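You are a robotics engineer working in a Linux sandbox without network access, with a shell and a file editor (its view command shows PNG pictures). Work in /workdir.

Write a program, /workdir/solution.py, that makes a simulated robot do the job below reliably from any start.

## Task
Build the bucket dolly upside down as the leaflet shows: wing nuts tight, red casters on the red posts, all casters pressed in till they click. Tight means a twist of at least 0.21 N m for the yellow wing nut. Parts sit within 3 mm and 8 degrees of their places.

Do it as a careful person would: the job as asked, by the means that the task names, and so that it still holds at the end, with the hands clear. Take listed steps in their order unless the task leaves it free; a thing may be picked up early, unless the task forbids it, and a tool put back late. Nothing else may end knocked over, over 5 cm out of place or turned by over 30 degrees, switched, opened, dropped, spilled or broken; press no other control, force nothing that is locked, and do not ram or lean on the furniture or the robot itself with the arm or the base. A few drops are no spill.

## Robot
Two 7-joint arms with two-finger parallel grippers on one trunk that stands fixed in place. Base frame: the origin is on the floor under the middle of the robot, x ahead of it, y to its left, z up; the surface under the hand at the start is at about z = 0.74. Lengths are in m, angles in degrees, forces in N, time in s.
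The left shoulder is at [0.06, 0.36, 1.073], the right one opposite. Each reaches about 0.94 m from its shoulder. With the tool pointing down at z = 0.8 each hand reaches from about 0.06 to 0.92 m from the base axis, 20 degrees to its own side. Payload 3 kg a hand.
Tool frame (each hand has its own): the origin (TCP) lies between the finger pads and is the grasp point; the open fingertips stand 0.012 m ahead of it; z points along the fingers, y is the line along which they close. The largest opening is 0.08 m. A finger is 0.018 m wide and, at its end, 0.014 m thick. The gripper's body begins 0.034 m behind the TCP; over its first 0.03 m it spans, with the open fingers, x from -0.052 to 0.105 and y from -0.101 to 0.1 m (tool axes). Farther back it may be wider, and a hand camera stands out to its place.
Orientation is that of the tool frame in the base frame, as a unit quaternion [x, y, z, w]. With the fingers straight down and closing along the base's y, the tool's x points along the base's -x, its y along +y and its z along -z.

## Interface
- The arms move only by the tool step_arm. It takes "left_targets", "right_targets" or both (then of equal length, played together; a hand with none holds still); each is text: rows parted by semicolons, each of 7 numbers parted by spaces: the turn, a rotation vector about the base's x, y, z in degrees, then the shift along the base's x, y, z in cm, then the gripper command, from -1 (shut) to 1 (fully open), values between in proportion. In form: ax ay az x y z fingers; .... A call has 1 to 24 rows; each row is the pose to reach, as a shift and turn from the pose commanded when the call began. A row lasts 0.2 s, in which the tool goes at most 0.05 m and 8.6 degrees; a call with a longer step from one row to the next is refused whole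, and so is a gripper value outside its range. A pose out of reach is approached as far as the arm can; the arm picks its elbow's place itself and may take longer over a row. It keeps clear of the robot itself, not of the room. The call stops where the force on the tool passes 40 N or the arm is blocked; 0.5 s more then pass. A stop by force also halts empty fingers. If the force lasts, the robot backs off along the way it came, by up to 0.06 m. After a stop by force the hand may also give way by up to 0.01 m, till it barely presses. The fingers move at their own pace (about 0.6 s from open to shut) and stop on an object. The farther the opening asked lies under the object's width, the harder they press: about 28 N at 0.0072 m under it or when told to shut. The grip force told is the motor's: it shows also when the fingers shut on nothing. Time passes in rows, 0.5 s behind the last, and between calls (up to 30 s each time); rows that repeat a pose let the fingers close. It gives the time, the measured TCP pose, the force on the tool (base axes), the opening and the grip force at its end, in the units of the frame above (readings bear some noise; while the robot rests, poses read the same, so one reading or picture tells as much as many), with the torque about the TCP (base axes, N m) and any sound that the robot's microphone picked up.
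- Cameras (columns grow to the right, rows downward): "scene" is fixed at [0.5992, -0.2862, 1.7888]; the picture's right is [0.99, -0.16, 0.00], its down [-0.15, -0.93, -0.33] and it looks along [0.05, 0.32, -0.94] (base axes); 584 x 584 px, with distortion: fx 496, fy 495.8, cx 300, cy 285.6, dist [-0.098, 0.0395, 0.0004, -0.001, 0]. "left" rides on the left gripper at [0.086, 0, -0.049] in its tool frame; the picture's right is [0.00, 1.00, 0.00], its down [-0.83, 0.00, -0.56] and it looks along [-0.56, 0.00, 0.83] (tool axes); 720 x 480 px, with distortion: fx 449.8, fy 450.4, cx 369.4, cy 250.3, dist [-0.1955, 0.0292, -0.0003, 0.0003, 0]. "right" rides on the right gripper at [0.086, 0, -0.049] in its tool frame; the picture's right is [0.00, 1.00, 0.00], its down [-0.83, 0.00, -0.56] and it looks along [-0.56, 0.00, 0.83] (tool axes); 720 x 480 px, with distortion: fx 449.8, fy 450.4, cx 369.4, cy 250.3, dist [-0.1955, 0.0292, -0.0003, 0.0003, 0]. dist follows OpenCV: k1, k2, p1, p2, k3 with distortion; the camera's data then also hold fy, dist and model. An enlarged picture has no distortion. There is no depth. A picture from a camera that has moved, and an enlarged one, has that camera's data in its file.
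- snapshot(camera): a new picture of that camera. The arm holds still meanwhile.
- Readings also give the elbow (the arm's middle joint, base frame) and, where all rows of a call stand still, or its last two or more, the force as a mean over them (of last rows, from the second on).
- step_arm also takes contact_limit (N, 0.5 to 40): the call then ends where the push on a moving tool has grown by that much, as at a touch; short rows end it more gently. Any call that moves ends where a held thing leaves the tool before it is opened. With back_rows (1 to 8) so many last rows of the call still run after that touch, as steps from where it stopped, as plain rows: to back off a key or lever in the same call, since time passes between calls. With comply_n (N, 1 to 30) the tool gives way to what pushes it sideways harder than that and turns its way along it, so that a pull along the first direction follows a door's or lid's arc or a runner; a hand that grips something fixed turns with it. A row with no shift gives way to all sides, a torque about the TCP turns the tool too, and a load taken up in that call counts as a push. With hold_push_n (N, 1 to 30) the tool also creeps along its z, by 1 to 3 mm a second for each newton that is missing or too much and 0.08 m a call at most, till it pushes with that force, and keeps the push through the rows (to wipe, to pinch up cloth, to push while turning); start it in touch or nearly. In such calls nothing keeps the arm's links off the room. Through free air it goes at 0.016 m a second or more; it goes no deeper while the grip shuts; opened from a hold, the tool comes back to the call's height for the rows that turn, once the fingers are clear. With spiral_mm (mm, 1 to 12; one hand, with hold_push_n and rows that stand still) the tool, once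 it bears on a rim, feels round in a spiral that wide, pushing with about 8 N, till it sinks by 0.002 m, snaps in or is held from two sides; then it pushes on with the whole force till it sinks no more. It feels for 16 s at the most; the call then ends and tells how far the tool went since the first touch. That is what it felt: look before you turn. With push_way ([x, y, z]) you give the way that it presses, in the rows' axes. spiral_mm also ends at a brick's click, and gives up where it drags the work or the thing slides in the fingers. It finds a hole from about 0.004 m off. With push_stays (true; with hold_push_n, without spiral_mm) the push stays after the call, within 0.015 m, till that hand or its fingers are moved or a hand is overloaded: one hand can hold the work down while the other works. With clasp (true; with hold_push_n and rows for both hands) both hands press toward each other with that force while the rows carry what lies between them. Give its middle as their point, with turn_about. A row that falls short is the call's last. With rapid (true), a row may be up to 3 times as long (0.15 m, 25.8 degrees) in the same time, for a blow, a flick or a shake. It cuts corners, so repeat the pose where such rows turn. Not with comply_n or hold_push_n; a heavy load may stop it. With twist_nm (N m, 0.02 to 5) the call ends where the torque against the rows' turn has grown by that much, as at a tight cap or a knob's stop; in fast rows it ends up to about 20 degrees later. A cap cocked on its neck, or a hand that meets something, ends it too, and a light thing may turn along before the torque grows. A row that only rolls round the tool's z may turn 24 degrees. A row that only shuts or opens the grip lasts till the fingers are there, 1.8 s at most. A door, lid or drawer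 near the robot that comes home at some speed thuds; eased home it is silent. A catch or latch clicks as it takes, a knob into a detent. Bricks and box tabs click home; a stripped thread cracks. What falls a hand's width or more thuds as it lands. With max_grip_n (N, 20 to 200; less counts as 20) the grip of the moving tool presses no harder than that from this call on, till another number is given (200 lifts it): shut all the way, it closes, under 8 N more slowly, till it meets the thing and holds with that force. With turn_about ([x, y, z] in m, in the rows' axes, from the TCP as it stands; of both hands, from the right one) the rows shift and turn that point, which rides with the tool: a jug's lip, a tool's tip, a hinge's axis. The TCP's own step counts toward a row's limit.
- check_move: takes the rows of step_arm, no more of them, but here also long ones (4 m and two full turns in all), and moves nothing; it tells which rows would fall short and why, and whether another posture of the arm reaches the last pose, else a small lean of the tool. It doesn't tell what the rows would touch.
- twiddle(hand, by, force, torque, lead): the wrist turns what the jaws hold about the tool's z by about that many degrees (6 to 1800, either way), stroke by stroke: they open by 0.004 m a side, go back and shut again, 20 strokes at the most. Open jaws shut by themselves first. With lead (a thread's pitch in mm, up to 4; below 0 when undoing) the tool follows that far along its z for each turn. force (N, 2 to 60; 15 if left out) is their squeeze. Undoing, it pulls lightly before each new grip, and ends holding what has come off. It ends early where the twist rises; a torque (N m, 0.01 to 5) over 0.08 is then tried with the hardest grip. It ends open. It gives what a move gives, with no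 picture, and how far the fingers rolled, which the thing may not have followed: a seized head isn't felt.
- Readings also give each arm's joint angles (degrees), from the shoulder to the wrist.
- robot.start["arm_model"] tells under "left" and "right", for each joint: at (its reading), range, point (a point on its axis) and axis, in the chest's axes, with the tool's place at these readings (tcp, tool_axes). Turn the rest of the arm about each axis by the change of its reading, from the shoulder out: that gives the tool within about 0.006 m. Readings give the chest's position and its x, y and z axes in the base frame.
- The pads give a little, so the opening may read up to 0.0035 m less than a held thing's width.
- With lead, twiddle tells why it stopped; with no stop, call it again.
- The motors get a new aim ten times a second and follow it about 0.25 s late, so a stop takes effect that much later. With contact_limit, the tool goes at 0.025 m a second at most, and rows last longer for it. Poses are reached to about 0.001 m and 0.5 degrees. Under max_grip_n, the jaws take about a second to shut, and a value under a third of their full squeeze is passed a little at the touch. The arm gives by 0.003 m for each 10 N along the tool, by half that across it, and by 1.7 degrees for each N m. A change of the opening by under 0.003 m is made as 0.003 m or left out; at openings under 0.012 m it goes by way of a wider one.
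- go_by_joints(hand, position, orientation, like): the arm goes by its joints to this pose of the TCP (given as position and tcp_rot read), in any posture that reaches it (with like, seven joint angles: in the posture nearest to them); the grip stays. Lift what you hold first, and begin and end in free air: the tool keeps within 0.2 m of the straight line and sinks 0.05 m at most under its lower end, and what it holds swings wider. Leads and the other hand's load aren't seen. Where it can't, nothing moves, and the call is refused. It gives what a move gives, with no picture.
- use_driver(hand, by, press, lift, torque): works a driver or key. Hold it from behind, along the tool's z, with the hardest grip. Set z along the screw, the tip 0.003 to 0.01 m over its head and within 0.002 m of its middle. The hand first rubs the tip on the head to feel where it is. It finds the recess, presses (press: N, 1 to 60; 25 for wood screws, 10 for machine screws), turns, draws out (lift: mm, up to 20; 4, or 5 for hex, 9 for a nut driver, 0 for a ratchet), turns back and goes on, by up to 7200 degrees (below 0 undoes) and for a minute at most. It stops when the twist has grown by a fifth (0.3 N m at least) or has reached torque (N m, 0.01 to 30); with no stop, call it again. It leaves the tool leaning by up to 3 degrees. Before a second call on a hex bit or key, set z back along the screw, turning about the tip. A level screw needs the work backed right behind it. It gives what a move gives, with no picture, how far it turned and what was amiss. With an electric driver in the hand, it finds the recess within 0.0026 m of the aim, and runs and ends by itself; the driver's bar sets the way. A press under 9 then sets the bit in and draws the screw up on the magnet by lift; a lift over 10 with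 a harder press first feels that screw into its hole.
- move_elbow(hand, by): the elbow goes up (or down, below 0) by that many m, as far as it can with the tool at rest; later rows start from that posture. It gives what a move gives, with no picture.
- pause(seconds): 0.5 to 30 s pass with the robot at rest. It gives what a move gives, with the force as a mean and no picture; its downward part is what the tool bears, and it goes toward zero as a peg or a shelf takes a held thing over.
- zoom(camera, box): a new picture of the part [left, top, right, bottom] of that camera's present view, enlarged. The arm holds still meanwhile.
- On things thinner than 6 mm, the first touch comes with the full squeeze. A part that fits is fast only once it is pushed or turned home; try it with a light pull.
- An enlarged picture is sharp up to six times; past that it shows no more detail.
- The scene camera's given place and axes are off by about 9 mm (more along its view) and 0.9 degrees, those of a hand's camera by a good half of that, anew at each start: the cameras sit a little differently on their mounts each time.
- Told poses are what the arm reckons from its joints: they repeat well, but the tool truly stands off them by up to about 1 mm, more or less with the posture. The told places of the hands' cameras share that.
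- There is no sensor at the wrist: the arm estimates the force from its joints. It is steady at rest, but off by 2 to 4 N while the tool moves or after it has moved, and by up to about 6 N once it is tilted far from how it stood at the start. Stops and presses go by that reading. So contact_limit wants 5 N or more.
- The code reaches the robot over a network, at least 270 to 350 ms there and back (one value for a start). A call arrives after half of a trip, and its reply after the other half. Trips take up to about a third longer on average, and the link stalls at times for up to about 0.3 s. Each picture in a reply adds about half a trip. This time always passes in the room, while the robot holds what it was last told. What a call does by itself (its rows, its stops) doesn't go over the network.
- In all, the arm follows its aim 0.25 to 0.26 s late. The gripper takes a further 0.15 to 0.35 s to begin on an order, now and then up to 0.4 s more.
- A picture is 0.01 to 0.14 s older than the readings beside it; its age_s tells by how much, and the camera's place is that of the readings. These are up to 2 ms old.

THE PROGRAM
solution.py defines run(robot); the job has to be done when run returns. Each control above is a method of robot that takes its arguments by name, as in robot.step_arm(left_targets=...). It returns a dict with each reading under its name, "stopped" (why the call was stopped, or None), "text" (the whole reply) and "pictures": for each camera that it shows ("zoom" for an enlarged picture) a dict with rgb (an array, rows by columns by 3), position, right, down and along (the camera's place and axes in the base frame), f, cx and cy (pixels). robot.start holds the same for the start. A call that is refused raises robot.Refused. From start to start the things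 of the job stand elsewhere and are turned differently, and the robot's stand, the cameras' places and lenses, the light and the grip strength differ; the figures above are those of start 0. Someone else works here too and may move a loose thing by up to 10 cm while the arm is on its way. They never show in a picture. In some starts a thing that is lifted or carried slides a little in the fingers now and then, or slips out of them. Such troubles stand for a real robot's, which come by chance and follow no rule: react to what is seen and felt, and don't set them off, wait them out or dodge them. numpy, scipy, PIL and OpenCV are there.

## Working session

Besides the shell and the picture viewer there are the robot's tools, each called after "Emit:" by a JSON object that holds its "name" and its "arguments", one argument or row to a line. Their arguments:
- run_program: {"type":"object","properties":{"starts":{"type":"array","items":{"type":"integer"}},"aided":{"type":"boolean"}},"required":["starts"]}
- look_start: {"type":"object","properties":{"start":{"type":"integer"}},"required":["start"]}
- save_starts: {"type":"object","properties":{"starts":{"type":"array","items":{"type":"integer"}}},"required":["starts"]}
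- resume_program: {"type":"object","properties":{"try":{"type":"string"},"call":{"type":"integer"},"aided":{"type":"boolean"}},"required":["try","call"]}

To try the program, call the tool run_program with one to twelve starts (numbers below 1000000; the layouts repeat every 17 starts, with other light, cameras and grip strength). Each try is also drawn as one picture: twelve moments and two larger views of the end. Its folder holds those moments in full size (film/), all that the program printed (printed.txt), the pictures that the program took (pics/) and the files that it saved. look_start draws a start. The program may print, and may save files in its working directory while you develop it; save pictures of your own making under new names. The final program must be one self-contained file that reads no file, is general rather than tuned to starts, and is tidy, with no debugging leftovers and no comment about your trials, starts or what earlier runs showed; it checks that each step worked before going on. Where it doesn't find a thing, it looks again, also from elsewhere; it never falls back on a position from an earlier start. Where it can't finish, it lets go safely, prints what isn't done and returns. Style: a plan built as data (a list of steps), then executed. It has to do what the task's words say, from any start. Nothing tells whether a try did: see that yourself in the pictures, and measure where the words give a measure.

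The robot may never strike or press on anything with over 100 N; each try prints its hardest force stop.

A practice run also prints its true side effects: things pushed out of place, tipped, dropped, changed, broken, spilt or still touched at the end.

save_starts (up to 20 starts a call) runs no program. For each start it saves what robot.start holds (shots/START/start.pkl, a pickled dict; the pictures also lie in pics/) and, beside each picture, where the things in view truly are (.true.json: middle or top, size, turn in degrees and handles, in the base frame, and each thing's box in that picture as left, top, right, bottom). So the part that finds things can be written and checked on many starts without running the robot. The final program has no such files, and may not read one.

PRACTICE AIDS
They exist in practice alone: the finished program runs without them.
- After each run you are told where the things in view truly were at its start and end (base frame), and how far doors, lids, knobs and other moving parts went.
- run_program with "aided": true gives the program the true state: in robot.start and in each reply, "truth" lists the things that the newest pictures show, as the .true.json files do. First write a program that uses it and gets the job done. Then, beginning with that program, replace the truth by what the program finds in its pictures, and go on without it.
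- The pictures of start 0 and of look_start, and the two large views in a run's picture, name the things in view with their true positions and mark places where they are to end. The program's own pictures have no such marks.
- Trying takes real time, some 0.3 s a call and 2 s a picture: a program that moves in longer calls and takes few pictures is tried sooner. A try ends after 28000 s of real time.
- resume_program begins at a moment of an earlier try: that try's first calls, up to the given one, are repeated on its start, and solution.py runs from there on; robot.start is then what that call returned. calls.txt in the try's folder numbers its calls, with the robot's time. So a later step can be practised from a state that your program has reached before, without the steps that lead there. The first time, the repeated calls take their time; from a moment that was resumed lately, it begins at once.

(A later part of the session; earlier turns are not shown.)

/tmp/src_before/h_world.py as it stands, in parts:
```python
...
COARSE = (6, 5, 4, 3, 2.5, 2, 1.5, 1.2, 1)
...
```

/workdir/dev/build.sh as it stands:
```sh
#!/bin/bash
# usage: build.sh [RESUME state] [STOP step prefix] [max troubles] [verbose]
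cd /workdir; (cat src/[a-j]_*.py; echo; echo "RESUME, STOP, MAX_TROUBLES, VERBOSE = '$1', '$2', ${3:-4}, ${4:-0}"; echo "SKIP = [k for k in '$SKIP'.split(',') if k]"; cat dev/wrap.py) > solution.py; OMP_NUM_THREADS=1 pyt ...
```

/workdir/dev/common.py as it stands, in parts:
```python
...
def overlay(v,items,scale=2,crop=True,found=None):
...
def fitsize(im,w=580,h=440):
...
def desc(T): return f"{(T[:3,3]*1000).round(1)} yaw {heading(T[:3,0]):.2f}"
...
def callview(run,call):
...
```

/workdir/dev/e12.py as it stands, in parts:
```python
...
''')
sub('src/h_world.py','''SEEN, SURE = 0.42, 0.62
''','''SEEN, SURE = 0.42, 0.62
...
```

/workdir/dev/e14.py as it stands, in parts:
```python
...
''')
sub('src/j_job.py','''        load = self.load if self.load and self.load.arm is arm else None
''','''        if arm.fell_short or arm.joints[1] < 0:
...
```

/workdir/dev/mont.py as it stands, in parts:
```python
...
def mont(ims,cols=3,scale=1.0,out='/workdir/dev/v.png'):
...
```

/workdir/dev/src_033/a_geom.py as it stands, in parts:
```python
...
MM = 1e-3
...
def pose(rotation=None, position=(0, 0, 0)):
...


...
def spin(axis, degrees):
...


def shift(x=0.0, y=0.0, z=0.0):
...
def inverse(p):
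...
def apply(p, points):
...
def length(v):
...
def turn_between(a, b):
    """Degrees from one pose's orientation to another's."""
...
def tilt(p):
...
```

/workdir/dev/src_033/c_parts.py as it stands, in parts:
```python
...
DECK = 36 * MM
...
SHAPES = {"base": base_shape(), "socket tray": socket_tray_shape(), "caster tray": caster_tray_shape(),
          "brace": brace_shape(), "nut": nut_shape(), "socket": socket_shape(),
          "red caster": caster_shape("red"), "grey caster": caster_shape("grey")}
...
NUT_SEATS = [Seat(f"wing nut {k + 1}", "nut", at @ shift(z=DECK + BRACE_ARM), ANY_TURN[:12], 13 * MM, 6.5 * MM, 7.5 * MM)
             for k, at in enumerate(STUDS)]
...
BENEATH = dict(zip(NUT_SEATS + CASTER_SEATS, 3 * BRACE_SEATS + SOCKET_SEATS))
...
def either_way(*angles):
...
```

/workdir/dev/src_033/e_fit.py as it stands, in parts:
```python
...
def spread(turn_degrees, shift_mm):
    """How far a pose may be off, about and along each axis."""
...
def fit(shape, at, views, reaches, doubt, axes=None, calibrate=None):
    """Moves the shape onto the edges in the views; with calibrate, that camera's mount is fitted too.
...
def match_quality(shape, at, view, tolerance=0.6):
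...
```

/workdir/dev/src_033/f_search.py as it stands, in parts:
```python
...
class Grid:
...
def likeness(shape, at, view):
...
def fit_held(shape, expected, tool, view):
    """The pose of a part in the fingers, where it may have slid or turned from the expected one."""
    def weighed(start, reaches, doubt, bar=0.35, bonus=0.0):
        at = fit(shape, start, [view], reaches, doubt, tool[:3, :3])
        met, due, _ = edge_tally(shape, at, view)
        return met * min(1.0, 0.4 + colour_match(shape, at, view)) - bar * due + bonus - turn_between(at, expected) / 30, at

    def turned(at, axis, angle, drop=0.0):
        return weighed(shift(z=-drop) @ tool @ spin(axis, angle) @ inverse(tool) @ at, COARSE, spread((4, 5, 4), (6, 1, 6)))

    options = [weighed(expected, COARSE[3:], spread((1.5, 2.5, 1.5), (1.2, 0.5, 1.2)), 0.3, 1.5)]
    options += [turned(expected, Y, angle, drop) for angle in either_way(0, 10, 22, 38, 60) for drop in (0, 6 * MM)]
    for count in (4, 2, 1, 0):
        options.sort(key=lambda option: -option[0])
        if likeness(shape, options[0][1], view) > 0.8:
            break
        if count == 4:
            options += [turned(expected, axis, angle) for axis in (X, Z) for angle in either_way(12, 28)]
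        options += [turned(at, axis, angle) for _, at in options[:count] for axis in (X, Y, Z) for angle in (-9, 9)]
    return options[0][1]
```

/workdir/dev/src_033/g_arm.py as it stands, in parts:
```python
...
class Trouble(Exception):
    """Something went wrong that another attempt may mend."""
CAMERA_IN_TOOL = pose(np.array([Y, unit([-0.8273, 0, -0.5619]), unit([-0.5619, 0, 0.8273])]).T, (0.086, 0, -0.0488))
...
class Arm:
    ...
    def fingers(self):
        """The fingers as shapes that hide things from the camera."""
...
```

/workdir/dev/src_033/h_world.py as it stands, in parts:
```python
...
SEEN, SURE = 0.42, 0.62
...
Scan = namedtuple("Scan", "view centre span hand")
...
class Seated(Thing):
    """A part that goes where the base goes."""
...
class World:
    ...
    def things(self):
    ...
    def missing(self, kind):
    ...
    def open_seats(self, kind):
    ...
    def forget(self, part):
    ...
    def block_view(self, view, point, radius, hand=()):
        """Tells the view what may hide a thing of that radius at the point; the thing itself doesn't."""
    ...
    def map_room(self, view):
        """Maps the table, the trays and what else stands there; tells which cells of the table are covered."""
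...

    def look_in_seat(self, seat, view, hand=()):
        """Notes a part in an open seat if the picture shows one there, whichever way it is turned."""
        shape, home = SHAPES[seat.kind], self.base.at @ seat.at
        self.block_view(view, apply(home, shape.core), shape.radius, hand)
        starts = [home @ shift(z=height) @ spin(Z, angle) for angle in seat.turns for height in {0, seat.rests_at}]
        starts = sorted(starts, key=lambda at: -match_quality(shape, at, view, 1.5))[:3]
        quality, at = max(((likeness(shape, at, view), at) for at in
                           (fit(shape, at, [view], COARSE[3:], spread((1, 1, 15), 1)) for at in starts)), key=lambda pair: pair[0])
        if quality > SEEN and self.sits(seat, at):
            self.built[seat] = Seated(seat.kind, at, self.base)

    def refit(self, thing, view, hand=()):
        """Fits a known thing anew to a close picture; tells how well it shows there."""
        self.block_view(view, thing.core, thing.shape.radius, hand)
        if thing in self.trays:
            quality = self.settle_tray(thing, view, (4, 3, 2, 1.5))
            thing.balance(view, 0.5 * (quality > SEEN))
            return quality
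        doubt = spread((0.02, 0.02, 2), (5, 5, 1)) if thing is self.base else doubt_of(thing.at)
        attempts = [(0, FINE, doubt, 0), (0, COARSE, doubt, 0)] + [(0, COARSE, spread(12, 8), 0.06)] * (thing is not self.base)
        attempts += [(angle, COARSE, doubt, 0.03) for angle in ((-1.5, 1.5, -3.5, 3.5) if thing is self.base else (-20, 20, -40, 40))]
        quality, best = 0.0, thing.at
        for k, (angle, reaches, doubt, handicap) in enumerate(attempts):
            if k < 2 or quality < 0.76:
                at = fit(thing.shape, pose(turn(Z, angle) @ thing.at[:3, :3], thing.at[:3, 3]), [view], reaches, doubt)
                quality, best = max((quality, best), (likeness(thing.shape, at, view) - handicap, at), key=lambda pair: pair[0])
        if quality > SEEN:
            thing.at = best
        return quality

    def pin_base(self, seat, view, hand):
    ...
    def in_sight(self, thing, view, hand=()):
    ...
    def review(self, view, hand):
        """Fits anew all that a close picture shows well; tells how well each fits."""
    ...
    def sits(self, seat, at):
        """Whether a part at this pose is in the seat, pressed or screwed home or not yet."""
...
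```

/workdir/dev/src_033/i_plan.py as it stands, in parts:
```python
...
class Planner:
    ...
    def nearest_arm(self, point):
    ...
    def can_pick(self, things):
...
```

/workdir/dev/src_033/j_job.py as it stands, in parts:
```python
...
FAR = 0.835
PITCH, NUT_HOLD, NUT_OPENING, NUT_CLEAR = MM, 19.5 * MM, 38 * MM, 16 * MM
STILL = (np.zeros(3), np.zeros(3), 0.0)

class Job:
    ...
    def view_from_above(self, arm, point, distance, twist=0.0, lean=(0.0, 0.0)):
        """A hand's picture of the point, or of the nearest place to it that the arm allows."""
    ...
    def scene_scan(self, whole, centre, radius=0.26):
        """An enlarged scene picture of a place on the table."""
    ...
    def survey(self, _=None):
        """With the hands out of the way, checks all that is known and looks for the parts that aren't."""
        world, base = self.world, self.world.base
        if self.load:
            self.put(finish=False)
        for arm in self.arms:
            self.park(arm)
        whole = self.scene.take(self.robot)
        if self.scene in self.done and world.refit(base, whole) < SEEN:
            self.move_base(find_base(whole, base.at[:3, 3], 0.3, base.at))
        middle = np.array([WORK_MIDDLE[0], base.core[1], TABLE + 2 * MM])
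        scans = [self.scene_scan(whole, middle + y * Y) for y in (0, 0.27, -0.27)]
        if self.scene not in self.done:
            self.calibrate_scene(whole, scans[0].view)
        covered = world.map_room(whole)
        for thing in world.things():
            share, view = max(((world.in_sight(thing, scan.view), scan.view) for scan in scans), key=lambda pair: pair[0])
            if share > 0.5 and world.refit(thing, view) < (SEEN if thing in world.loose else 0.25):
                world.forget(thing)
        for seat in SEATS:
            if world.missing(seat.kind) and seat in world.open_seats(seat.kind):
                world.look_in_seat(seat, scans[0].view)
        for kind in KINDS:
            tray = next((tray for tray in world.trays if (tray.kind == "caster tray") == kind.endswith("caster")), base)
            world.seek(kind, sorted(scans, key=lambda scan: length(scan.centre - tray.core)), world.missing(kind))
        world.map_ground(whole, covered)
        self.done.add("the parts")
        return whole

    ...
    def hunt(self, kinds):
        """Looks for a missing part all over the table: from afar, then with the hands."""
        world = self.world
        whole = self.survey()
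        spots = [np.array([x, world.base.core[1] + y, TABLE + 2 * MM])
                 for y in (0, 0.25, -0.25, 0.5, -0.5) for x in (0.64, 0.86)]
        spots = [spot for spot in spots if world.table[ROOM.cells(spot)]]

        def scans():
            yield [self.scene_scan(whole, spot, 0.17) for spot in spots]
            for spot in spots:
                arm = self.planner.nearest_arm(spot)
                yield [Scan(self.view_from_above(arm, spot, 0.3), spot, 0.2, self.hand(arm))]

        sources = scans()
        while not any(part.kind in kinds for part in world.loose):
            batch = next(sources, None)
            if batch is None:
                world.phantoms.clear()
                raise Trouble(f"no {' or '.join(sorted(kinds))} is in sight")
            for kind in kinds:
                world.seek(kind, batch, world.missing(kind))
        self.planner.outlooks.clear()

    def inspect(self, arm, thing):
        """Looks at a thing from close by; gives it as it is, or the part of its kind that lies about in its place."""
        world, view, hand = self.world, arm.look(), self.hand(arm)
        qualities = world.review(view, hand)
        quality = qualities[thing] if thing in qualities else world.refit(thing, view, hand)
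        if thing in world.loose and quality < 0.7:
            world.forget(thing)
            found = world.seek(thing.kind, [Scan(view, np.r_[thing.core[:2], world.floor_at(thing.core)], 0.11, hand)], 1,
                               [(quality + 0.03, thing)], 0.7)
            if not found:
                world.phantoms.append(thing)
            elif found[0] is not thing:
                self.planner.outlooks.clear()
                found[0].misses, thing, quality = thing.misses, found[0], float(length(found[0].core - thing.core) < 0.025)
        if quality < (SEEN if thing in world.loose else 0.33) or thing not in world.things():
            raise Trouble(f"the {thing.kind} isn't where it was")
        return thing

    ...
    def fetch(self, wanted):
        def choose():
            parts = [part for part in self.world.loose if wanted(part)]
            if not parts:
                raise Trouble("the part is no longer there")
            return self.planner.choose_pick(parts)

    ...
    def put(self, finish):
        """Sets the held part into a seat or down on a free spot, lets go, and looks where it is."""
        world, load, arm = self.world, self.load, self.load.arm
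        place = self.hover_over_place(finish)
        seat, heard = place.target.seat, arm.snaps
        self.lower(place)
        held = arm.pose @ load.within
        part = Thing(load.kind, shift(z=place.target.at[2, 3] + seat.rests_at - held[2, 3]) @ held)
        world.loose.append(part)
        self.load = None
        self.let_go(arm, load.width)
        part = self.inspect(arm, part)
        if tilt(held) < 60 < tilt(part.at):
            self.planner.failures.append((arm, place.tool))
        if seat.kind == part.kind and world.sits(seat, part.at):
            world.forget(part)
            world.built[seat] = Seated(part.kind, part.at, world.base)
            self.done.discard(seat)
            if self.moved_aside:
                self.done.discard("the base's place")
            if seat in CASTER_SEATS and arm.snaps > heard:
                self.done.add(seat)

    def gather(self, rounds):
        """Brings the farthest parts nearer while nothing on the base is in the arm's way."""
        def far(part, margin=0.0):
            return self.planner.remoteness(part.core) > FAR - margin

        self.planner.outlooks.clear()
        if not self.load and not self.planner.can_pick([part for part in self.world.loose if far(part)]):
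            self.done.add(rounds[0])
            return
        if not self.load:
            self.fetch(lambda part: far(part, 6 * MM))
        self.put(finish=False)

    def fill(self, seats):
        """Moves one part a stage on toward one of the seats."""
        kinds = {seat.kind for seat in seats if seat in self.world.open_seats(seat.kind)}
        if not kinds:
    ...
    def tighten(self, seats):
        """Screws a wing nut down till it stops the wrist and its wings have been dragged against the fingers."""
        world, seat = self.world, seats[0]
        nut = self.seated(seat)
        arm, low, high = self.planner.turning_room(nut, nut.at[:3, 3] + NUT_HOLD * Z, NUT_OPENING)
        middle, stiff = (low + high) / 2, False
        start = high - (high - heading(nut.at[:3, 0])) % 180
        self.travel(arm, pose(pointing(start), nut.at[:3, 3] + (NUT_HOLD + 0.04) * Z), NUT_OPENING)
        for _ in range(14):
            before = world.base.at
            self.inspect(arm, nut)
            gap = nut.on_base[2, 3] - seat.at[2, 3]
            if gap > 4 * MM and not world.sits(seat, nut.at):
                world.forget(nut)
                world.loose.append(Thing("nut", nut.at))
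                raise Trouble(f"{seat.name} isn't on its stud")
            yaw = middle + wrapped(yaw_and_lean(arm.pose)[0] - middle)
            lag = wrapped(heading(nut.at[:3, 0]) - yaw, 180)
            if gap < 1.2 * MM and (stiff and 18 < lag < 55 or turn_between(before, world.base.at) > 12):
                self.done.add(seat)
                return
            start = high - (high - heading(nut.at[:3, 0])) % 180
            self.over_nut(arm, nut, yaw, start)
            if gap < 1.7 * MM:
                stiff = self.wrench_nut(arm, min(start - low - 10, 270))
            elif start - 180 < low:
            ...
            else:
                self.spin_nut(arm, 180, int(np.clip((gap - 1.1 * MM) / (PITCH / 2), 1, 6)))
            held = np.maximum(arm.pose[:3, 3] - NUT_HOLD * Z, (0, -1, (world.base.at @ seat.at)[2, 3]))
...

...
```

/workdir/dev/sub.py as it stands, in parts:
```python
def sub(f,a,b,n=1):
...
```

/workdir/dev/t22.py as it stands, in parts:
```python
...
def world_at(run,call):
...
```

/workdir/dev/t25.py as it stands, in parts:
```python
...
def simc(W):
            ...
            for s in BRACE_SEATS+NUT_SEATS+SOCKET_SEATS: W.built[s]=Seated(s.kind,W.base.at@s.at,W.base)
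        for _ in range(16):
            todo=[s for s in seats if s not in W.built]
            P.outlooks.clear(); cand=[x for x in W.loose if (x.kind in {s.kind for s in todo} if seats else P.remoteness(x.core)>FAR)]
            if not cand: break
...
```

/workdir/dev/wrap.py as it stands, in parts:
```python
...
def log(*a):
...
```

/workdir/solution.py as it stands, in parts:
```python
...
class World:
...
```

```bash
cd /workdir; cat > dev/t42.py <<'EOF'
import re,glob,sys,numpy as np
from collections import Counter
for f in sorted(glob.glob('/workdir/runs/0[3-9]*/log.txt')):
    run=f.split('/')[-2]
    if int(run[:3])<int(sys.argv[1]): continue
    T=open(f).read(); c=Counter(); qs=[]; pb=[]
    for blk in T.split('\n== ')[1:]:
        k=blk[:8]
        c[k+' spiral']+=blk.count("'spiral_mm'")
        c[k+' notsit']+=len(re.findall(r'sits .* False',blk))
        c['trouble']+=blk.count('TROUBLE')
        if blk.startswith('drop') and 'sits' in blk: qs+= [float(re.findall(r'seen socket q ([\d.]+)',blk)[-1])]
        if blk.startswith('press'): pb+=[float(x) for x in re.findall(r'review base:([\d.]+)',blk)]
    print(run,dict(+c),min(qs,default=0),min(pb,default=0), re.findall(r'end \[.*',T))
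EOF
python dev/t42.py 31 | cut -c1-250
```

```text
031_start200 {'trouble': 2} 0.95 0.7 ['end [call 534, t 1169, real 2381, cpu 194]']
031_start201 {'drop the spiral': 1} 0.92 0.73 ['end [call 511, t 1185, real 2481, cpu 257]']
031_start202 {'trouble': 1, 'set the  spiral': 1, 'drop the spiral': 1} 0.9 0.68 ['end [call 509, t 1222, real 2450, cpu 240]']
031_start203 {'trouble': 1} 0.87 0.75 ['end [call 495, t 1148, real 2361, cpu 218]']
031_start204 {'trouble': 3} 0.97 0.73 ['end [call 584, t 1381, real 2905, cpu 274]']
031_start205 {'set the  spiral': 1, 'drop the spiral': 2} 0.92 0.73 ['end [call 449, t 1080, real 2594, cpu 160]']
031_start206 {} 0.97 0.73 ['end [call 462, t 1077, real 2291, cpu 189]']
031_start207 {} 0.94 0.73 ['end [call 472, t 1082, real 2296, cpu 170]']
031_start208 {'trouble': 2, 'set the  spiral': 1, 'drop the spiral': 1} 0.94 0.66 ['end [call 529, t 1312, real 2742, cpu 267]']
032_start209 {} 0.92 0 []
032_start210 {} 0.95 0.71 ['end [call 494, t 1111, real 2328, cpu 190]']
032_start211 {'trouble': 1, 'set the  spiral': 1} 0.91 0.61 ['end [call 518, t 1244, real 2575, cpu 219]']
032_start212 {'trouble': 2, 'set the  spiral': 1, 'drop the spiral': 1} 0.92 0.63 ['end [call 530, t 1305, real 2811, cpu 229]']
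032_start213 {'trouble': 2} 0.96 0.73 ['end [call 498, t 1170, real 2563, cpu 228]']
032_start214 {} 0.95 0.73 ['end [call 491, t 1116, real 2355, cpu 203]']
032_start215 {'trouble': 1, 'set the  spiral': 1, 'drop the spiral': 1} 0.97 0.77 ['end [call 501, t 1213, real 2741, cpu 240]']
032_start216 {} 0.96 0.73 ['end [call 494, t 1138, real 2362, cpu 195]']
032_start217 {} 0.94 0.74 ['end [call 467, t 1048, real 2209, cpu 169]']
032_start218 {'drop the spiral': 2} 0.96 0 []
032_start219 {'trouble': 1, 'drop the spiral': 1} 0.93 0.74 ['end [call 456, t 1142, real 2548, cpu 194]']
032_start220 {'drop the spiral': 1} 0.94 0.7 ['end [call 481, t 1126, real 2492, cpu 185]']
033_start209 {} 0.91 0.75 ['end [call 513, t 1263, real 2493, cpu 245]']
033_start218 {'trouble': 15, 'drop the spiral': 3, 'drop the notsit': 1} 0.57 0 ['end [call 543, t 1483, real 2794, cpu 385]']
033_start221 {'trouble': 1} 0.96 0.73 ['end [call 504, t 1248, real 2628, cpu 267]']
033_start222 {'trouble': 1} 0.91 0.71 ['end [call 450, t 999, real 2032, cpu 165]']
033_start223 {'trouble': 1, 'drop the spiral': 1} 0.9 0.73 ['end [call 509, t 1262, real 2743, cpu 232]']
033_start224 {'trouble': 1, 'set the  spiral': 1} 0.95 0.73 ['end [call 506, t 1161, real 2329, cpu 215]']
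033_start225 {'trouble': 1, 'drop the spiral': 2} 0.95 0.71 ['end [call 525, t 1249, real 2511, cpu 240]']
033_start226 {'trouble': 1, 'set the  spiral': 2} 0.96 0.77 ['end [call 531, t 1263, real 2632, cpu 248]']
033_start227 {} 0.9 0.74 ['end [call 487, t 1146, real 2437, cpu 224]']
033_start228 {'trouble': 15, 'stand th spiral': 1} 0.89 0.62 ['end [call 1026, t 2360, real 4472, cpu 639]']
```

```bash
cd /workdir; cat src/g_arm.py
```

```text
# ---------------------------------------------------------------- the arms

class Trouble(Exception):
    """Something went wrong that another attempt may mend."""


CAMERA_IN_TOOL = pose(np.array([Y, unit([-0.8273, 0, -0.5619]), unit([-0.5619, 0, 0.8273])]).T, (0.086, 0, -0.0488))
UPPER_ARM, FOREARM, FOREARM_KINK, WRIST_OFFSET, WRIST_TO_TOOL = 0.3266, 0.3928, np.radians(12.1), 0.088, 0.207
TWIST_MIDDLE, TWIST_RANGE = -45.0, 158.0
READY_JOINTS, PARKED_JOINTS = (0, 14, 0, 108, 0, 58, -45), (-25, -33, -23, 147, -14, 65, 11)
WIDEST = 0.08
ROW_SHIFT, ROW_TURN, ROW_ROLL, MOST_ROWS = 0.045, 8.0, 22.6, 21

FINGER = Shape([prism([(0, -34), (27, -34), (27, -24), (14, 12), (0, 12)], -9.5, 9.5, "grey", pose(np.array([Y, Z, X]).T))], 10)

Posture = namedtuple("Posture", "wrist forearm hinge slack bend twist")


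def pointing(yaw, lean=(0.0, 0.0)):
    """The tool turned by yaw about the vertical, then leant by so many degrees toward x and y."""
    return turn((lean[1], -lean[0], 0), 1) @ turn(Z, yaw) @ DOWN


def yaw_and_lean(tool):
    z = tool[:3, 2]
    return heading(aligning(z, -Z) @ -tool[:3, 0]), unit(z[:2]) * angle_between(z, -Z)


def straight(start, goal, stride=ROW_SHIFT):
    """Poses a row apart that lead from start to goal."""
    count = int(np.ceil(max(length(goal[:3, 3] - start[:3, 3]) / stride, turn_between(start, goal) / ROW_TURN, 1)))
    return [blend(start, goal, (k + 1) / count) for k in range(count)]


def near(a, b, distance, degrees):
    return length(a[:3, 3] - b[:3, 3]) < distance and turn_between(a, b) < degrees


class Camera:
    def __init__(self, name, shake):
        self.name, self.shake = name, shake
        self.mount, self.cast = np.eye(4), np.zeros(2)

    def take(self, robot, box=None):
        if box is None:
            return View(robot.snapshot(camera=self.name)["pictures"][self.name], self)
        return View(robot.zoom(camera=self.name, box=[int(v) for v in box])["pictures"]["zoom"], self)


class Arm:
    def __init__(self, robot, name):
        self.robot, self.name = robot, name
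        self.side = 1 if name == "left" else -1
        self.shoulder = np.array([0.06, 0.36 * self.side, 1.073])
        self.parking = pose(pointing(50 * self.side), (0.3, 0.65 * self.side, 1.08))
        self.ready = pose(pointing(TWIST_MIDDLE * self.side), (0.68, 0.36 * self.side, 1.03))
        self.camera = Camera(name, ARM_ERROR)
        self.snaps, self.opening, self.fell_short = 0, WIDEST, False
        self.note(robot.start)

    def note(self, reply):
        self.pose = pose(Rotation.from_quat(reply[self.name + "_tcp_rot"]).as_matrix(), reply[self.name + "_position"])
        self.measured = self.pose
        self.width = reply[self.name + "_width"]
        self.squeeze = reply[self.name + "_gripper_force"]
        self.force = np.array(reply[self.name + "_ft_force"])
        self.joints = np.array(reply[self.name + "_joint angles"])
        self.snaps += any(sound in str(reply.get("heard", "")) for sound in ("snap", "click"))

    def posture(self, tools, swivel=0.0):
        """With the elbow up or swivelled aside: the wrist's place and axes, the reach to spare, the wrist's bend and twist."""
        x, z = tools[..., :3, 0], tools[..., :3, 2]
        flange = tools[..., :3, 3] - WRIST_TO_TOOL * z
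        forearm = unit(flange - self.shoulder)
        for _ in range(5):
            ahead = unit(forearm - np.sum(forearm * z, axis=-1, keepdims=True) * z)
            wrist = flange - WRIST_OFFSET * ahead
            span = np.linalg.norm(wrist - self.shoulder, axis=-1, keepdims=True)
            along = (wrist - self.shoulder) / span
            cosine = (FOREARM ** 2 + span ** 2 - UPPER_ARM ** 2) / (2 * FOREARM * span)
            dip = np.arccos(np.clip(cosine, -1, 1)) + FOREARM_KINK
            up = unit(Z - along[..., 2:] * along)
            if swivel:
                up = np.cos(swivel) * up + np.sin(swivel) * np.cross(along, up)
            forearm = np.cos(dip) * along - np.sin(dip) * up
        bend = np.degrees(np.arcsin(np.clip(np.sum(forearm * ahead, axis=-1), -1, 1)))
        outward = np.sum(ahead * unit((flange - self.shoulder) * (1, 1, 0)), axis=-1)
        twist = self.side * np.degrees(np.arctan2(np.sum(np.cross(ahead, x) * z, axis=-1), -np.sum(ahead * x, axis=-1)))
        return Posture(wrist, forearm, np.cross(ahead, z), UPPER_ARM + FOREARM - span[..., 0],
                       np.where(outward > -0.2, bend, -bend), wrapped(twist - TWIST_MIDDLE))

    def reaches(self, tools, spare=0.0):
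        posture = self.posture(tools)
        return ((posture.slack > (3 + spare) * MM) & (posture.bend > 10 + 2 * spare)
                & (np.abs(posture.twist) < TWIST_RANGE - 2 * spare))

    def inward(self, point):
        return unit((self.shoulder - point) * (1, 1, 0))

    def raised(self, tool, height):
        """The tool at that height or above, drawn in as far as the reach demands."""
        if height <= tool[2, 3]:
            return tool
        tool = shift(z=height - tool[2, 3]) @ tool
        return shift(*max(0.0, 1.2 * (4 * MM - self.posture(tool).slack)) * self.inward(tool[:3, 3])) @ tool

    def fingers(self):
        """The fingers as shapes that hide things from the camera."""
        return [(FINGER, self.pose @ spin(Z, angle) @ shift(y=self.width / 2)) for angle in (0, 180)]

    @staticmethod
    def rows_text(steps):
        return "; ".join(" ".join(f"{v:.4f}" for v in (*rotation, *(100 * np.asarray(move)), 2 * opening / WIDEST - 1))
                         for rotation, move, opening in steps)

    def steps_to(self, poses):
        return [(Rotation.from_matrix(p[:3, :3] @ self.pose[:3, :3].T).as_rotvec(degrees=True),
                 p[:3, 3] - self.pose[:3, 3], self.opening) for p in poses]

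    def play(self, steps, **options):
        """Runs rows of (turn, shift, opening); tells whether a limit that was asked for ended them."""
        rotation, move, opening = steps[-1]
        aim = pose(turn(rotation, 1) @ self.pose[:3, :3], self.pose[:3, 3] + move)
        reply = self.robot.step_arm(**{self.name + "_targets": self.rows_text(steps)}, **options)
        self.note(reply)
        self.opening = opening
        stopped = reply["stopped"] or ""
        if "out of reach" in reply["text"]:
            self.fell_short = True
            raise Trouble(f"the {self.name} arm fell short")
        if stopped and not any(words in stopped for words in ("asked", "it sank")) and "twist_nm" not in options:
            raise Trouble(stopped)
        if not stopped and "hold_push_n" not in options and near(self.pose, aim, 2.5 * MM, 2):
            self.pose = aim
        return bool(stopped)

    def follow(self, poses):
        """Goes along the poses through free air, and makes sure that it got there."""
        for part in np.array_split(np.array(poses), int(np.ceil(len(poses) / MOST_ROWS))):
            rows = [row for a, b in zip([self.pose, *part], part) for row in ([b] if near(a, b, 0.0495, 8.5) else straight(a, b))]
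            if len(rows) > MOST_ROWS + 3:
                self.follow(rows)
            else:
                self.play(self.steps_to(rows))
            if not near(self.pose, part[-1], 0.012, 5):
                self.fell_short = True
                raise Trouble(f"the {self.name} hand was held up")

    def home_in(self, goal):
        """Makes up for what the last move missed."""
        self.pose = self.measured
        if not near(self.pose, goal, 0.5 * MM, 0.5):
            self.go(goal)

    def go(self, goal, stride=ROW_SHIFT):
        if goal is not self.pose:
            self.follow(straight(self.pose, goal, stride))

    def go_by_joints(self, goal, like=None):
        options = {} if like is None else {"like": [float(angle) for angle in like]}
        self.note(self.robot.go_by_joints(hand=self.name, position=goal[:3, 3].tolist(),
                                          orientation=Rotation.from_matrix(goal[:3, :3]).as_quat().tolist(), **options))

    def unfold(self):
        """Brings the arm into its usual posture; rows that start with the shoulder leaning back may flip it."""
        for _ in range(5):
            with contextlib.suppress(Trouble):
                self.go(self.raised(self.pose, TABLE + 0.26))
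                break
        if self.pose[2, 3] < TABLE + 0.2:
            raise Trouble(f"the {self.name} hand doesn't get up")
        self.fell_short = False
        self.go_by_joints(self.ready, READY_JOINTS)

    def feel(self, goal, limit=8.0):
        """Goes to the goal until it meets something; tells how far short it stayed."""
        for _ in range(5):
            before = length(goal[:3, 3] - self.pose[:3, 3])
            if not self.play(self.steps_to(straight(self.pose, goal, max(0.005, before / MOST_ROWS))), contact_limit=limit):
                return 0.0
            left = length(goal[:3, 3] - self.pose[:3, 3])
            if left < 1.2 * MM or before - left < 1.5 * MM:
                break
        return left

    def grip(self, opening):
        self.play([(np.zeros(3), np.zeros(3), float(np.clip(opening, 0, WIDEST)))])

    @staticmethod
    def roll_steps(start, end, opening, rise=(0.0, 0.0), rate=ROW_ROLL):
        """Rows that turn the upright tool from one angle and height to another."""
        shares = np.linspace(0, 1, int(np.ceil(abs(end - start) / rate + 1e-6)) + 1)[1:]
        return [((start + k * (end - start)) * Z, (rise[0] + k * (rise[1] - rise[0])) * Z, opening) for k in shares]

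    def look(self):
        view = self.camera.take(self.robot)
        self.pose = view.told @ inverse(CAMERA_IN_TOOL)
        return view

    def facing(self, point, distance, yaw, lean=(0.0, 0.0)):
        """The tool pose at which the hand's camera looks at the point from that far."""
        rotation = pointing(yaw, lean)
        return pose(rotation, point - rotation @ (distance * CAMERA_IN_TOOL[:3, 2] + CAMERA_IN_TOOL[:3, 3]))

    def swings(self, start, goal):
        """Ways from start to goal for which the arm's joints suffice: direct or drawn in, either way round."""
        (yaw, lean), (last_yaw, last_lean) = yaw_and_lean(start), yaw_and_lean(goal)
        short = wrapped(last_yaw - yaw)
        for swing, drawn_in in itertools.product((short, short - np.copysign(360, short)), (0, 0.03, 0.06, 0.15)):
            way = goal[:3, 3] - start[:3, 3]
            count = int(np.ceil(max((length(way) + 2 * drawn_in) / ROW_SHIFT,
                                    np.hypot(swing, length(last_lean - lean)) / ROW_TURN, 1)))
            poses = []
            for share in np.linspace(0, 1, count + 1):
                at, bulge = start[:3, 3] + share * way, np.sin(np.pi * share)
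                at = at + drawn_in * bulge * self.inward(at)
                leaning = (lean + share * (last_lean - lean)) * (1 - bulge * min(drawn_in / 0.1, 1))
                poses.append(pose(pointing(yaw + share * swing, leaning), at))
            if count == 1 or self.reaches(np.array(poses[1:-1]), -2).all():
                yield np.array(poses)
```

```bash
cd /workdir/dev; python - <<'EOF'
from sub import sub
sub('src/h_world.py','''    def look_in_seat(self, seat, view, hand=()):
        """Notes a part in an open seat if the picture shows one there, whichever way it is turned."""
        shape, home = SHAPES[seat.kind], self.base.at @ seat.at
        self.block_view(view, apply(home, shape.core), shape.radius, hand)
        starts = [home @ shift(z=height) @ spin(Z, angle) for angle in seat.turns for height in {0, seat.rests_at}]
        starts = sorted(starts, key=lambda at: -match_quality(shape, at, view, 1.5))[:3]
        quality, at = max(((likeness(shape, at, view), at) for at in
                           (fit(shape, at, [view], COARSE[3:], spread((1, 1, 15), 1)) for at in starts)), key=lambda pair: pair[0])
        if quality > SEEN and self.sits(seat, at):
            self.built[seat] = Seated(seat.kind, at, self.base)
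''','''    def fit_in_seat(self, seat, view):
        """How well a part in the seat fits the picture, whichever way it is turned, and its pose."""
        shape, home = SHAPES[seat.kind], self.base.at @ seat.at
        starts = [home @ shift(z=height) @ spin(Z, angle) for angle in seat.turns for height in {0, seat.rests_at}]
        starts = sorted(starts, key=lambda at: -match_quality(shape, at, view, 1.5))[:3]
        fitted = [fit(shape, at, [view], COARSE[3:], spread((1, 1, 15), 1)) for at in starts]
        return max(((likeness(shape, at, view), at) for at in fitted), key=lambda pair: pair[0])

    def look_in_seat(self, seat, view, hand=()):
        """Notes a part in an open seat if the picture shows one there."""
        shape = SHAPES[seat.kind]
        self.block_view(view, apply(self.base.at @ seat.at, shape.core), shape.radius, hand)
        quality, at = self.fit_in_seat(seat, view)
        if quality > SEEN and self.sits(seat, at):
            self.built[seat] = Seated(seat.kind, at, self.base)

    def note_seated(self, part):
        """Counts a loose part as built if it is in an open seat of its kind; gives that seat."""
        seat = next((seat for seat in self.open_seats(part.kind) if self.sits(seat, part.at)), None)
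        if seat is not None:
            self.forget(part)
            self.built[seat] = Seated(part.kind, part.at, self.base)
        return seat
''')
sub('src/h_world.py','''        if quality > SEEN:
            thing.at = best
        return quality
''','''        for seat in self.open_seats(thing.kind) if thing in self.loose else ():
            if quality < 0.76 and length((self.base.at @ seat.at - thing.at)[:3, 3]) < 0.015:
                quality, best = max((quality, best), self.fit_in_seat(seat, view), key=lambda pair: pair[0])
        if quality > SEEN:
            thing.at = best
        return quality
''')
sub('src/f_search.py','''            options += [turned(expected, axis, angle) for axis in (X, Z) for angle in either_way(12, 28)]
''','''            options += [turned(expected, axis, angle) for axis in (X, Z) for angle in either_way(12, 28)]
            options += [turned(expected, Y, 0, drop) for drop in (-5 * MM, 12 * MM)]
''')
sub('src/j_job.py','''        covered = world.map_room(whole)
        for thing in world.things():
            share, view = max(((world.in_sight(thing, scan.view), scan.view) for scan in scans), key=lambda pair: pair[0])
            if share > 0.5 and world.refit(thing, view) < (SEEN if thing in world.loose else 0.25):
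                world.forget(thing)
''','''        covered = world.map_room(whole)
        pinned = self.done | {BENEATH.get(seat) for seat in world.built}
        fast = [part for seat, part in world.built.items() if seat in pinned]
        for thing in world.things():
            share, view = max(((world.in_sight(thing, scan.view), scan.view) for scan in scans), key=lambda pair: pair[0])
            if share > 0.5 and world.refit(thing, view) < (SEEN if thing in world.loose else 0.25) and thing not in fast:
                world.forget(thing)
''')
sub('src/j_job.py','''        """Looks for a missing part all over the table: from afar, then with the hands."""
''','''        """Looks for a missing part: from afar, then with the hands in its seats and all over the table."""
''')
sub('src/j_job.py','''            yield [self.scene_scan(whole, spot, 0.17) for spot in spots]
            for spot in spots:
                arm = self.planner.nearest_arm(spot)
                yield [Scan(self.view_from_above(arm, spot, 0.3), spot, 0.2, self.hand(arm))]

        sources = scans()
        while not any(part.kind in kinds for part in world.loose):
''','''            yield [self.scene_scan(whole, spot, 0.17) for spot in spots]
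            for spot in [world.base.at[:3, 3] + DECK * Z] + spots:
                arm = self.planner.nearest_arm(spot)
                view, hand = self.view_from_above(arm, spot, 0.3), self.hand(arm)
                if world.review(view, hand).get(world.base, 0) > SEEN:
                    for seat in [seat for kind in kinds if world.missing(kind) for seat in world.open_seats(kind)]:
                        world.look_in_seat(seat, view, hand)
                yield [Scan(view, spot, 0.2, hand)]

        sources = scans()
        while any(map(world.missing, kinds)) and not any(part.kind in kinds for part in world.loose):
''')
sub('src/j_job.py','''        quality = qualities[thing] if thing in qualities else world.refit(thing, view, hand)
''','''        if isinstance(thing, Seated) and qualities.get(world.base, 1) < 0.25:
            raise Trouble("the base isn't where it was")
        quality = qualities[thing] if thing in qualities else world.refit(thing, view, hand)
''')
sub('src/j_job.py','''            parts = [part for part in self.world.loose if wanted(part)]
            if not parts:
                raise Trouble("the part is no longer there")
''','''            parts = [part for part in list(self.world.loose) if wanted(part) and not self.world.note_seated(part)]
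            if not parts:
                raise Trouble("the part no longer lies loose")
''')
sub('src/j_job.py','''        if seat.kind == part.kind and world.sits(seat, part.at):
            world.forget(part)
            world.built[seat] = Seated(part.kind, part.at, world.base)
            self.done.discard(seat)
            if self.moved_aside:
''','''        if world.note_seated(part) is seat:
            if self.moved_aside:
''')
sub('src/j_job.py','''        if not self.load:
            if not any(part.kind in kinds for part in self.world.loose):
                self.hunt(kinds)
            parts = [part for part in self.world.loose if part.kind in kinds]
            if not self.planner.can_pick(parts):
''','''        if not self.load:
            parts = [part for part in self.world.loose if part.kind in kinds]
            if not parts:
                self.hunt(kinds)
                return
            if not self.planner.can_pick(parts):
''')
sub('src/j_job.py','''        for _ in range(14):
            before = world.base.at
            self.inspect(arm, nut)
''','''        for _ in range(16):
            self.inspect(arm, nut)
''')
sub('src/j_job.py','''            if gap < 1.2 * MM and (stiff and 18 < lag < 55 or turn_between(before, world.base.at) > 12):
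''','''            if gap < 1.5 * MM and stiff and 18 < lag < 55:
''')
sub('src/j_job.py','''            if gap < 1.7 * MM:
''','''            if gap < SURE_GAP + PITCH / 2:
''')
sub('src/j_job.py','''int(np.clip((gap - 1.1 * MM) / (PITCH / 2), 1, 6)))''','''int(min((gap - SURE_GAP) / (PITCH / 2), 6)))''')
sub('src/j_job.py','''PITCH, NUT_HOLD, NUT_OPENING, NUT_CLEAR = MM, 19.5 * MM, 38 * MM, 16 * MM
''','''PITCH, NUT_HOLD, NUT_OPENING, NUT_CLEAR, SURE_GAP = MM, 19.5 * MM, 38 * MM, 16 * MM, 1.9 * MM
''')
EOF
grep -n "BENEATH" ../src/c_parts.py; grep -n "^Seat\|class Seat" -A8 ../src/c_parts.py | head -20
```

```text
99:BENEATH = dict(zip(NUT_SEATS + CASTER_SEATS, 3 * BRACE_SEATS + SOCKET_SEATS))
76:class Seat:
77-    """A place that takes a part. The heights count from where the part ends."""
78-    name: str
79-    kind: str
80-    at: np.ndarray
81-    turns: tuple
82-    mouth: float
83-    rests_at: float
84-    let_go_at: float
```

```bash
cd /workdir/dev; cat t22.py | head -30; sed -n 622,648p ../runs/033_start228/log.txt | cut -c1-150
```

```text
from common import *
from t18 import Fake
def world_at(run,call):
    s=state(run,call); w=World(); names={x.name:x for x in SEATS}
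    w.base = Thing("base", s["base"]); w.trays = [Thing(*t) for t in s["trays"]]; w.loose = [Thing(*t) for t in s["loose"]]
    for n, at in s["built"]: w.built[names[n]] = Seated(names[n].kind, w.base.at @ at, w.base)
    w.table, w.bulky = (np.unpackbits(m)[:np.prod(ROOM.size)].reshape(ROOM.size) for m in s["maps"][:2]); w.ground = np.float32(s["maps"][2]) + np.float32(TABLE)
    return w
if __name__=='__main__':
  ims=[]
  for call in (180,186,192,231,237,275):
    w=world_at('020_start5',call); v=callview('020_start5',call); a=Arm(Fake,'left'); a.pose=v.told@inverse(CAMERA_IN_TOOL); a.width=.05
    w.base.at=pose(turn(Z,-177),(.683,-.098,.7393)); w.block_view(v,w.base.core,w.base.shape.radius,a.fingers())
    print(call,'share',share_in_sight(w.base,v),edge_tally(w.base.shape,w.base.at,v))
    ims.append(overlay(v,[(w.base.shape,w.base.at)]+[(t.shape,t.at) for s,t in w.built.items() if s in SOCKET_SEATS],1,False))
    for s,t in w.built.items():
        if s in SOCKET_SEATS and w.in_sight(t,v,a.fingers())>.1:
            home=w.base.at@s.at; at=fit(t.shape,home,[v],COARSE,spread(.02,(3,3,1))); print('   ',s.name,round(w.in_sight(t,v,a.fingers()),2),((at-home)[:3,3]*1e3).round(1),round(likeness(t.shape,at,v),2),np.round(edge_tally(t.shape,at,v)))
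  mont(ims,3,.9)
    #543 zoom {'camera': 'scene', 'box': [231, 169, 378, 316]}
    #544 zoom {'camera': 'scene', 'box': [158, 295, 314, 451]}
    #545 zoom {'camera': 'scene', 'box': [128, 208, 276, 356]}
    #546 zoom {'camera': 'scene', 'box': [369, 216, 516, 363]}
    #547 zoom {'camera': 'scene', 'box': [332, 134, 474, 276]}
    #548 zoom {'camera': 'scene', 'box': [443, 181, 583, 321]}
    #549 zoom {'camera': 'scene', 'box': [427, 101, 564, 238]}
  seek nut 1 [] [3s]
    #550 go_b r 1 {'hand': 'right', 'like': [0.0, 14.0, 0.0, 108.0, 0.0, 58.0, -45.0]}   p [0.6814, -0.3583, 1.0298] yaw 45.3 F [-0.7, -1.0, -3.0] Tz 
    #552 snapshot {'camera': 'right'}
  seek nut 1 [] [1s]
    #554 snapshot {'camera': 'right'}
  seek nut 1 [] [1s]
    #556 go_b l 1 {'hand': 'left', 'like': [0.0, 14.0, 0.0, 108.0, 0.0, 58.0, -45.0]}   p [0.6793, 0.3616, 1.031] yaw -44.9 F [-0.1, -1.5, 2.5] Tz 0.0
    #558 snapshot {'camera': 'left'}
  seek nut 1 [] [0s]
    #560 snapshot {'camera': 'left'}
  seek nut 1 [] [0s]
    #562 go_b r 1 {'hand': 'right', 'like': [0.0, 14.0, 0.0, 108.0, 0.0, 58.0, -45.0]}   p [0.6796, -0.3612, 1.03] yaw 45.0 F [-0.3, 0.4, 0.3] Tz 0.04
    #564 snapshot {'camera': 'right'}
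  seek nut 1 [] [1s]
    #566 snapshot {'camera': 'right'}
  seek nut 1 [] [0s]
    #568 snapshot {'camera': 'right'}
  seek nut 1 [] [0s]
    #570 snapshot {'camera': 'right'}
  seek nut 1 [] [0s]
```

```bash
cd /workdir/dev; cat > t43.py <<'EOF'
from t22 import *
ims=[]
# seated socket misfit
run='033_start218'; w=world_at(run,328); v=callview(run,328); a=Arm(Fake,'right'); a.pose=v.told@inverse(CAMERA_IN_TOOL); a.width=.035
part=min(w.loose,key=lambda p:length(p.core-[.84,-.235,.8]))
print('before',desc(part.at)); q=w.refit(part,v,a.fingers()); print(q,desc(part.at),w.note_seated(part) and 'seated')
ims.append(overlay(v,[(part.shape,part.at)],2))
for call in (369,371):
    v=callview(run,call); kind,b,width=pickle.load(open(f'/workdir/runs/{run}/held/{call}.pkl','rb')); a.pose=v.told@inverse(CAMERA_IN_TOOL); a.width=width; v.blockers=a.fingers()
    at=fit_held(SHAPES[kind],a.pose@b,a.pose,v); print(call,likeness(SHAPES[kind],at,v),tilt(at),((at-a.pose@b)[:3,3]*1e3).round(1)); ims.append(overlay(v,[(SHAPES[kind],at)],2))
run='033_start228'
for call in (552,554,558):
    w=world_at(run,537); v=callview(run,call); a.pose=v.told@inverse(CAMERA_IN_TOOL); a.width=.08
    print(call,w.review(v,a.fingers()).get(w.base),[s.name for s in w.open_seats('nut')])
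    for s in w.open_seats('nut'): w.look_in_seat(s,v,a.fingers())
    print('  missing',w.missing('nut')); ims.append(overlay(v,[(t.shape,t.at) for s,t in w.built.items() if s in NUT_SEATS],1,False))
mont([fitsize(i,500,380) for i in ims],3)
EOF
OMP_NUM_THREADS=1 python t43.py
```

```text
before [ 840.2 -235.8  776.1] yaw 2.61
0.9499636137460798 [ 841.  -234.3  780.1] yaw -175.90 seated
369 0.953315619412522 1.2657634547686185 [ 0.2 -0.6  7.2]
371 0.894162774773241 9.244606670802382 [ 2.8 -5.3  7.1]
552 0.6687169827903273 ['wing nut 1']
  missing 1
554 0.4355064752638696 ['wing nut 1']
  missing 1
558 0.5702066139631071 ['wing nut 1']
  missing 1
```

View /workdir/dev/v.png

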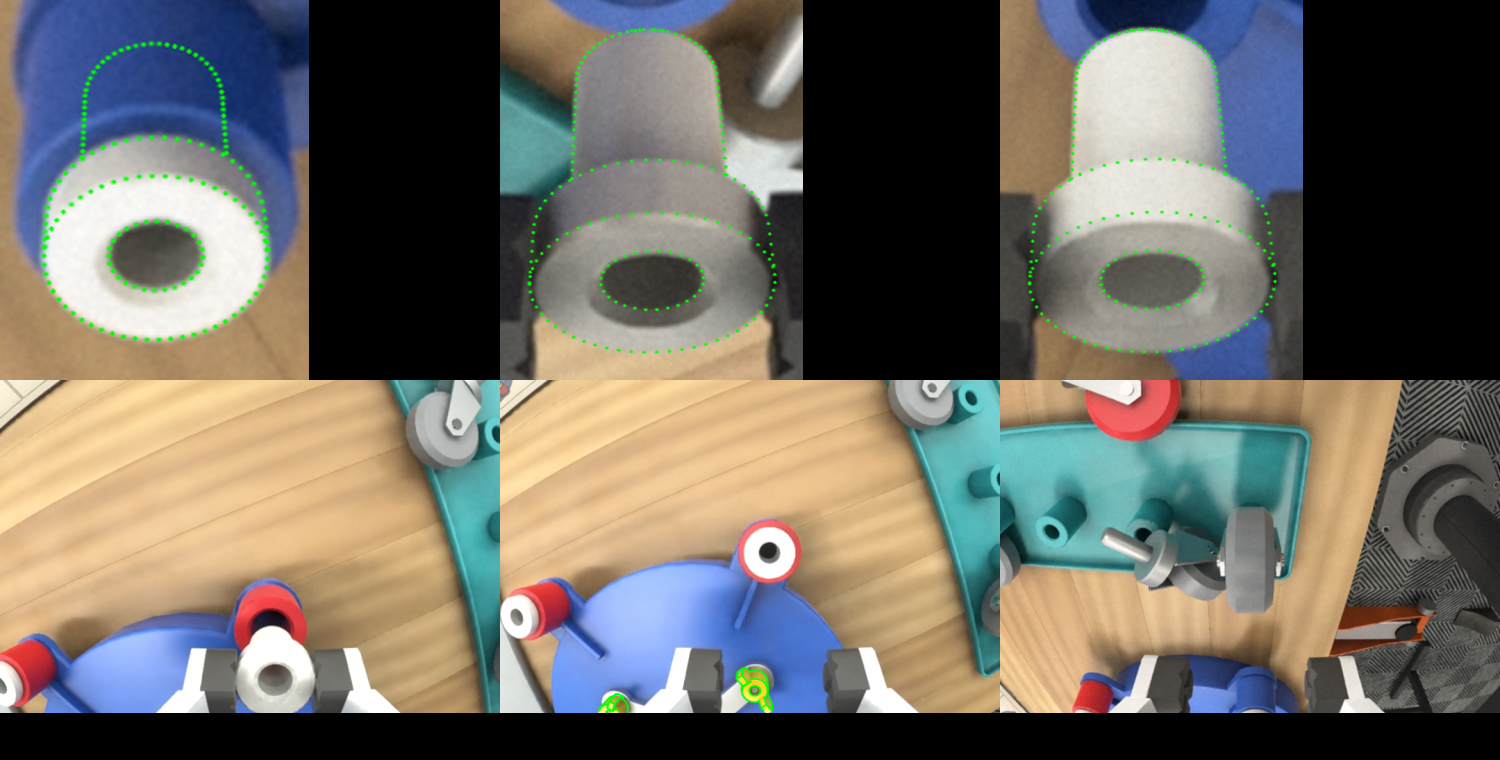

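```bash
cd /workdir; dev/build.sh 033_start218/st/101.gz 'drop the' 4; cat >> solution.py <<'EOF'
_lis = World.look_in_seat
World.look_in_seat = lambda s, seat, view, hand=(): _lis(s, seat, view, hand) if hand else None
_seek = World.seek
World.seek = lambda s, kind, scans, *a, **k: [] if kind == "nut" and not scans[0].hand else _seek(s, kind, scans, *a, **k)
_rs = _restore
def _restore(job, s):
    _rs(job, s); del job.world.built[NUT_SEATS[1]]
EOF
```

```text
built
```

Emit:
{"name": "resume_program", "arguments": {
  "try": "runs/033_start218",
  "call": 101
}}

```text
start 218: the program ran to its end; ended at 678 s after 171 calls; force stops 0; side effects: none; picture: runs/034_start218/film.png
truly, at the start (base frame, m): dolly base middle [0.814, -0.093, 0.773], turned -91.0 degrees; three-armed brace middle [0.86, 0.17, 0.755], turned -90.0 degrees; white caster socket middle [0.737, 0.265, 0.756], turned 149.0 degrees; white caster socket middle [0.65, 0.17, 0.76], turned -90.0 degrees; white caster socket middle [0.65, 0.12, 0.76], turned -90.0 degrees; white caster socket middle [0.693, 0.156, 0.76], turned 179.0 degrees; white caster socket middle [0.797, 0.264, 0.756], turned -140.0 degrees; yellow wing nut middle [0.657, 0.289, 0.749], turned 57.0 degrees; yellow wing nut middle [0.755, 0.17, 0.753], turned 0.0 degrees; yellow wing nut middle [0.755, 0.12, 0.753], turned 0.0 degrees; grey caster middle [0.652, -0.348, 0.791], turned -90.0 degrees; red caster middle [0.813, -0.378, 0.77], turned 5.0 degrees; grey caster middle [0.815, -0.414, 0.759], turned 70.0 degrees; grey caster middle [0.946, -0.269, 0.755], turned 26.0 degrees; red caster middle [0.846, -0.303, 0.766], turned -154.0 degrees; teal caster tray middle [0.78, -0.345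, 0.757], turned -90.0 degrees
truly, at the end (base frame, m): dolly base middle [0.724, -0.146, 0.773], turned -95.0 degrees; three-armed brace middle [0.726, -0.146, 0.787], turned -94.0 degrees; white caster socket middle [0.737, 0.265, 0.756], turned 149.0 degrees; white caster socket middle [0.65, 0.17, 0.76], turned -90.0 degrees; white caster socket middle [0.65, 0.12, 0.76], turned -90.0 degrees; white caster socket middle [0.693, 0.156, 0.76], turned 179.0 degrees; white caster socket middle [0.797, 0.264, 0.756], turned -140.0 degrees; yellow wing nut middle [0.769, -0.15, 0.791], turned -53.0 degrees; yellow wing nut middle [0.686, -0.093, 0.791], turned -24.0 degrees; yellow wing nut middle [0.678, -0.193, 0.791], turned 134.0 degrees; grey caster middle [0.652, -0.348, 0.791], turned -90.0 degrees; red caster middle [0.813, -0.378, 0.77], turned 5.0 degrees; grey caster middle [0.815, -0.414, 0.759], turned 70.0 degrees; grey caster middle [0.946, -0.269, 0.755], turned 26.0 degrees; red caster middle [0.846, -0.303, 0.766], turned -154.0 degrees; teal caster tray middle [0.78, -0.345, 0.757], turned -90.0 degrees
```

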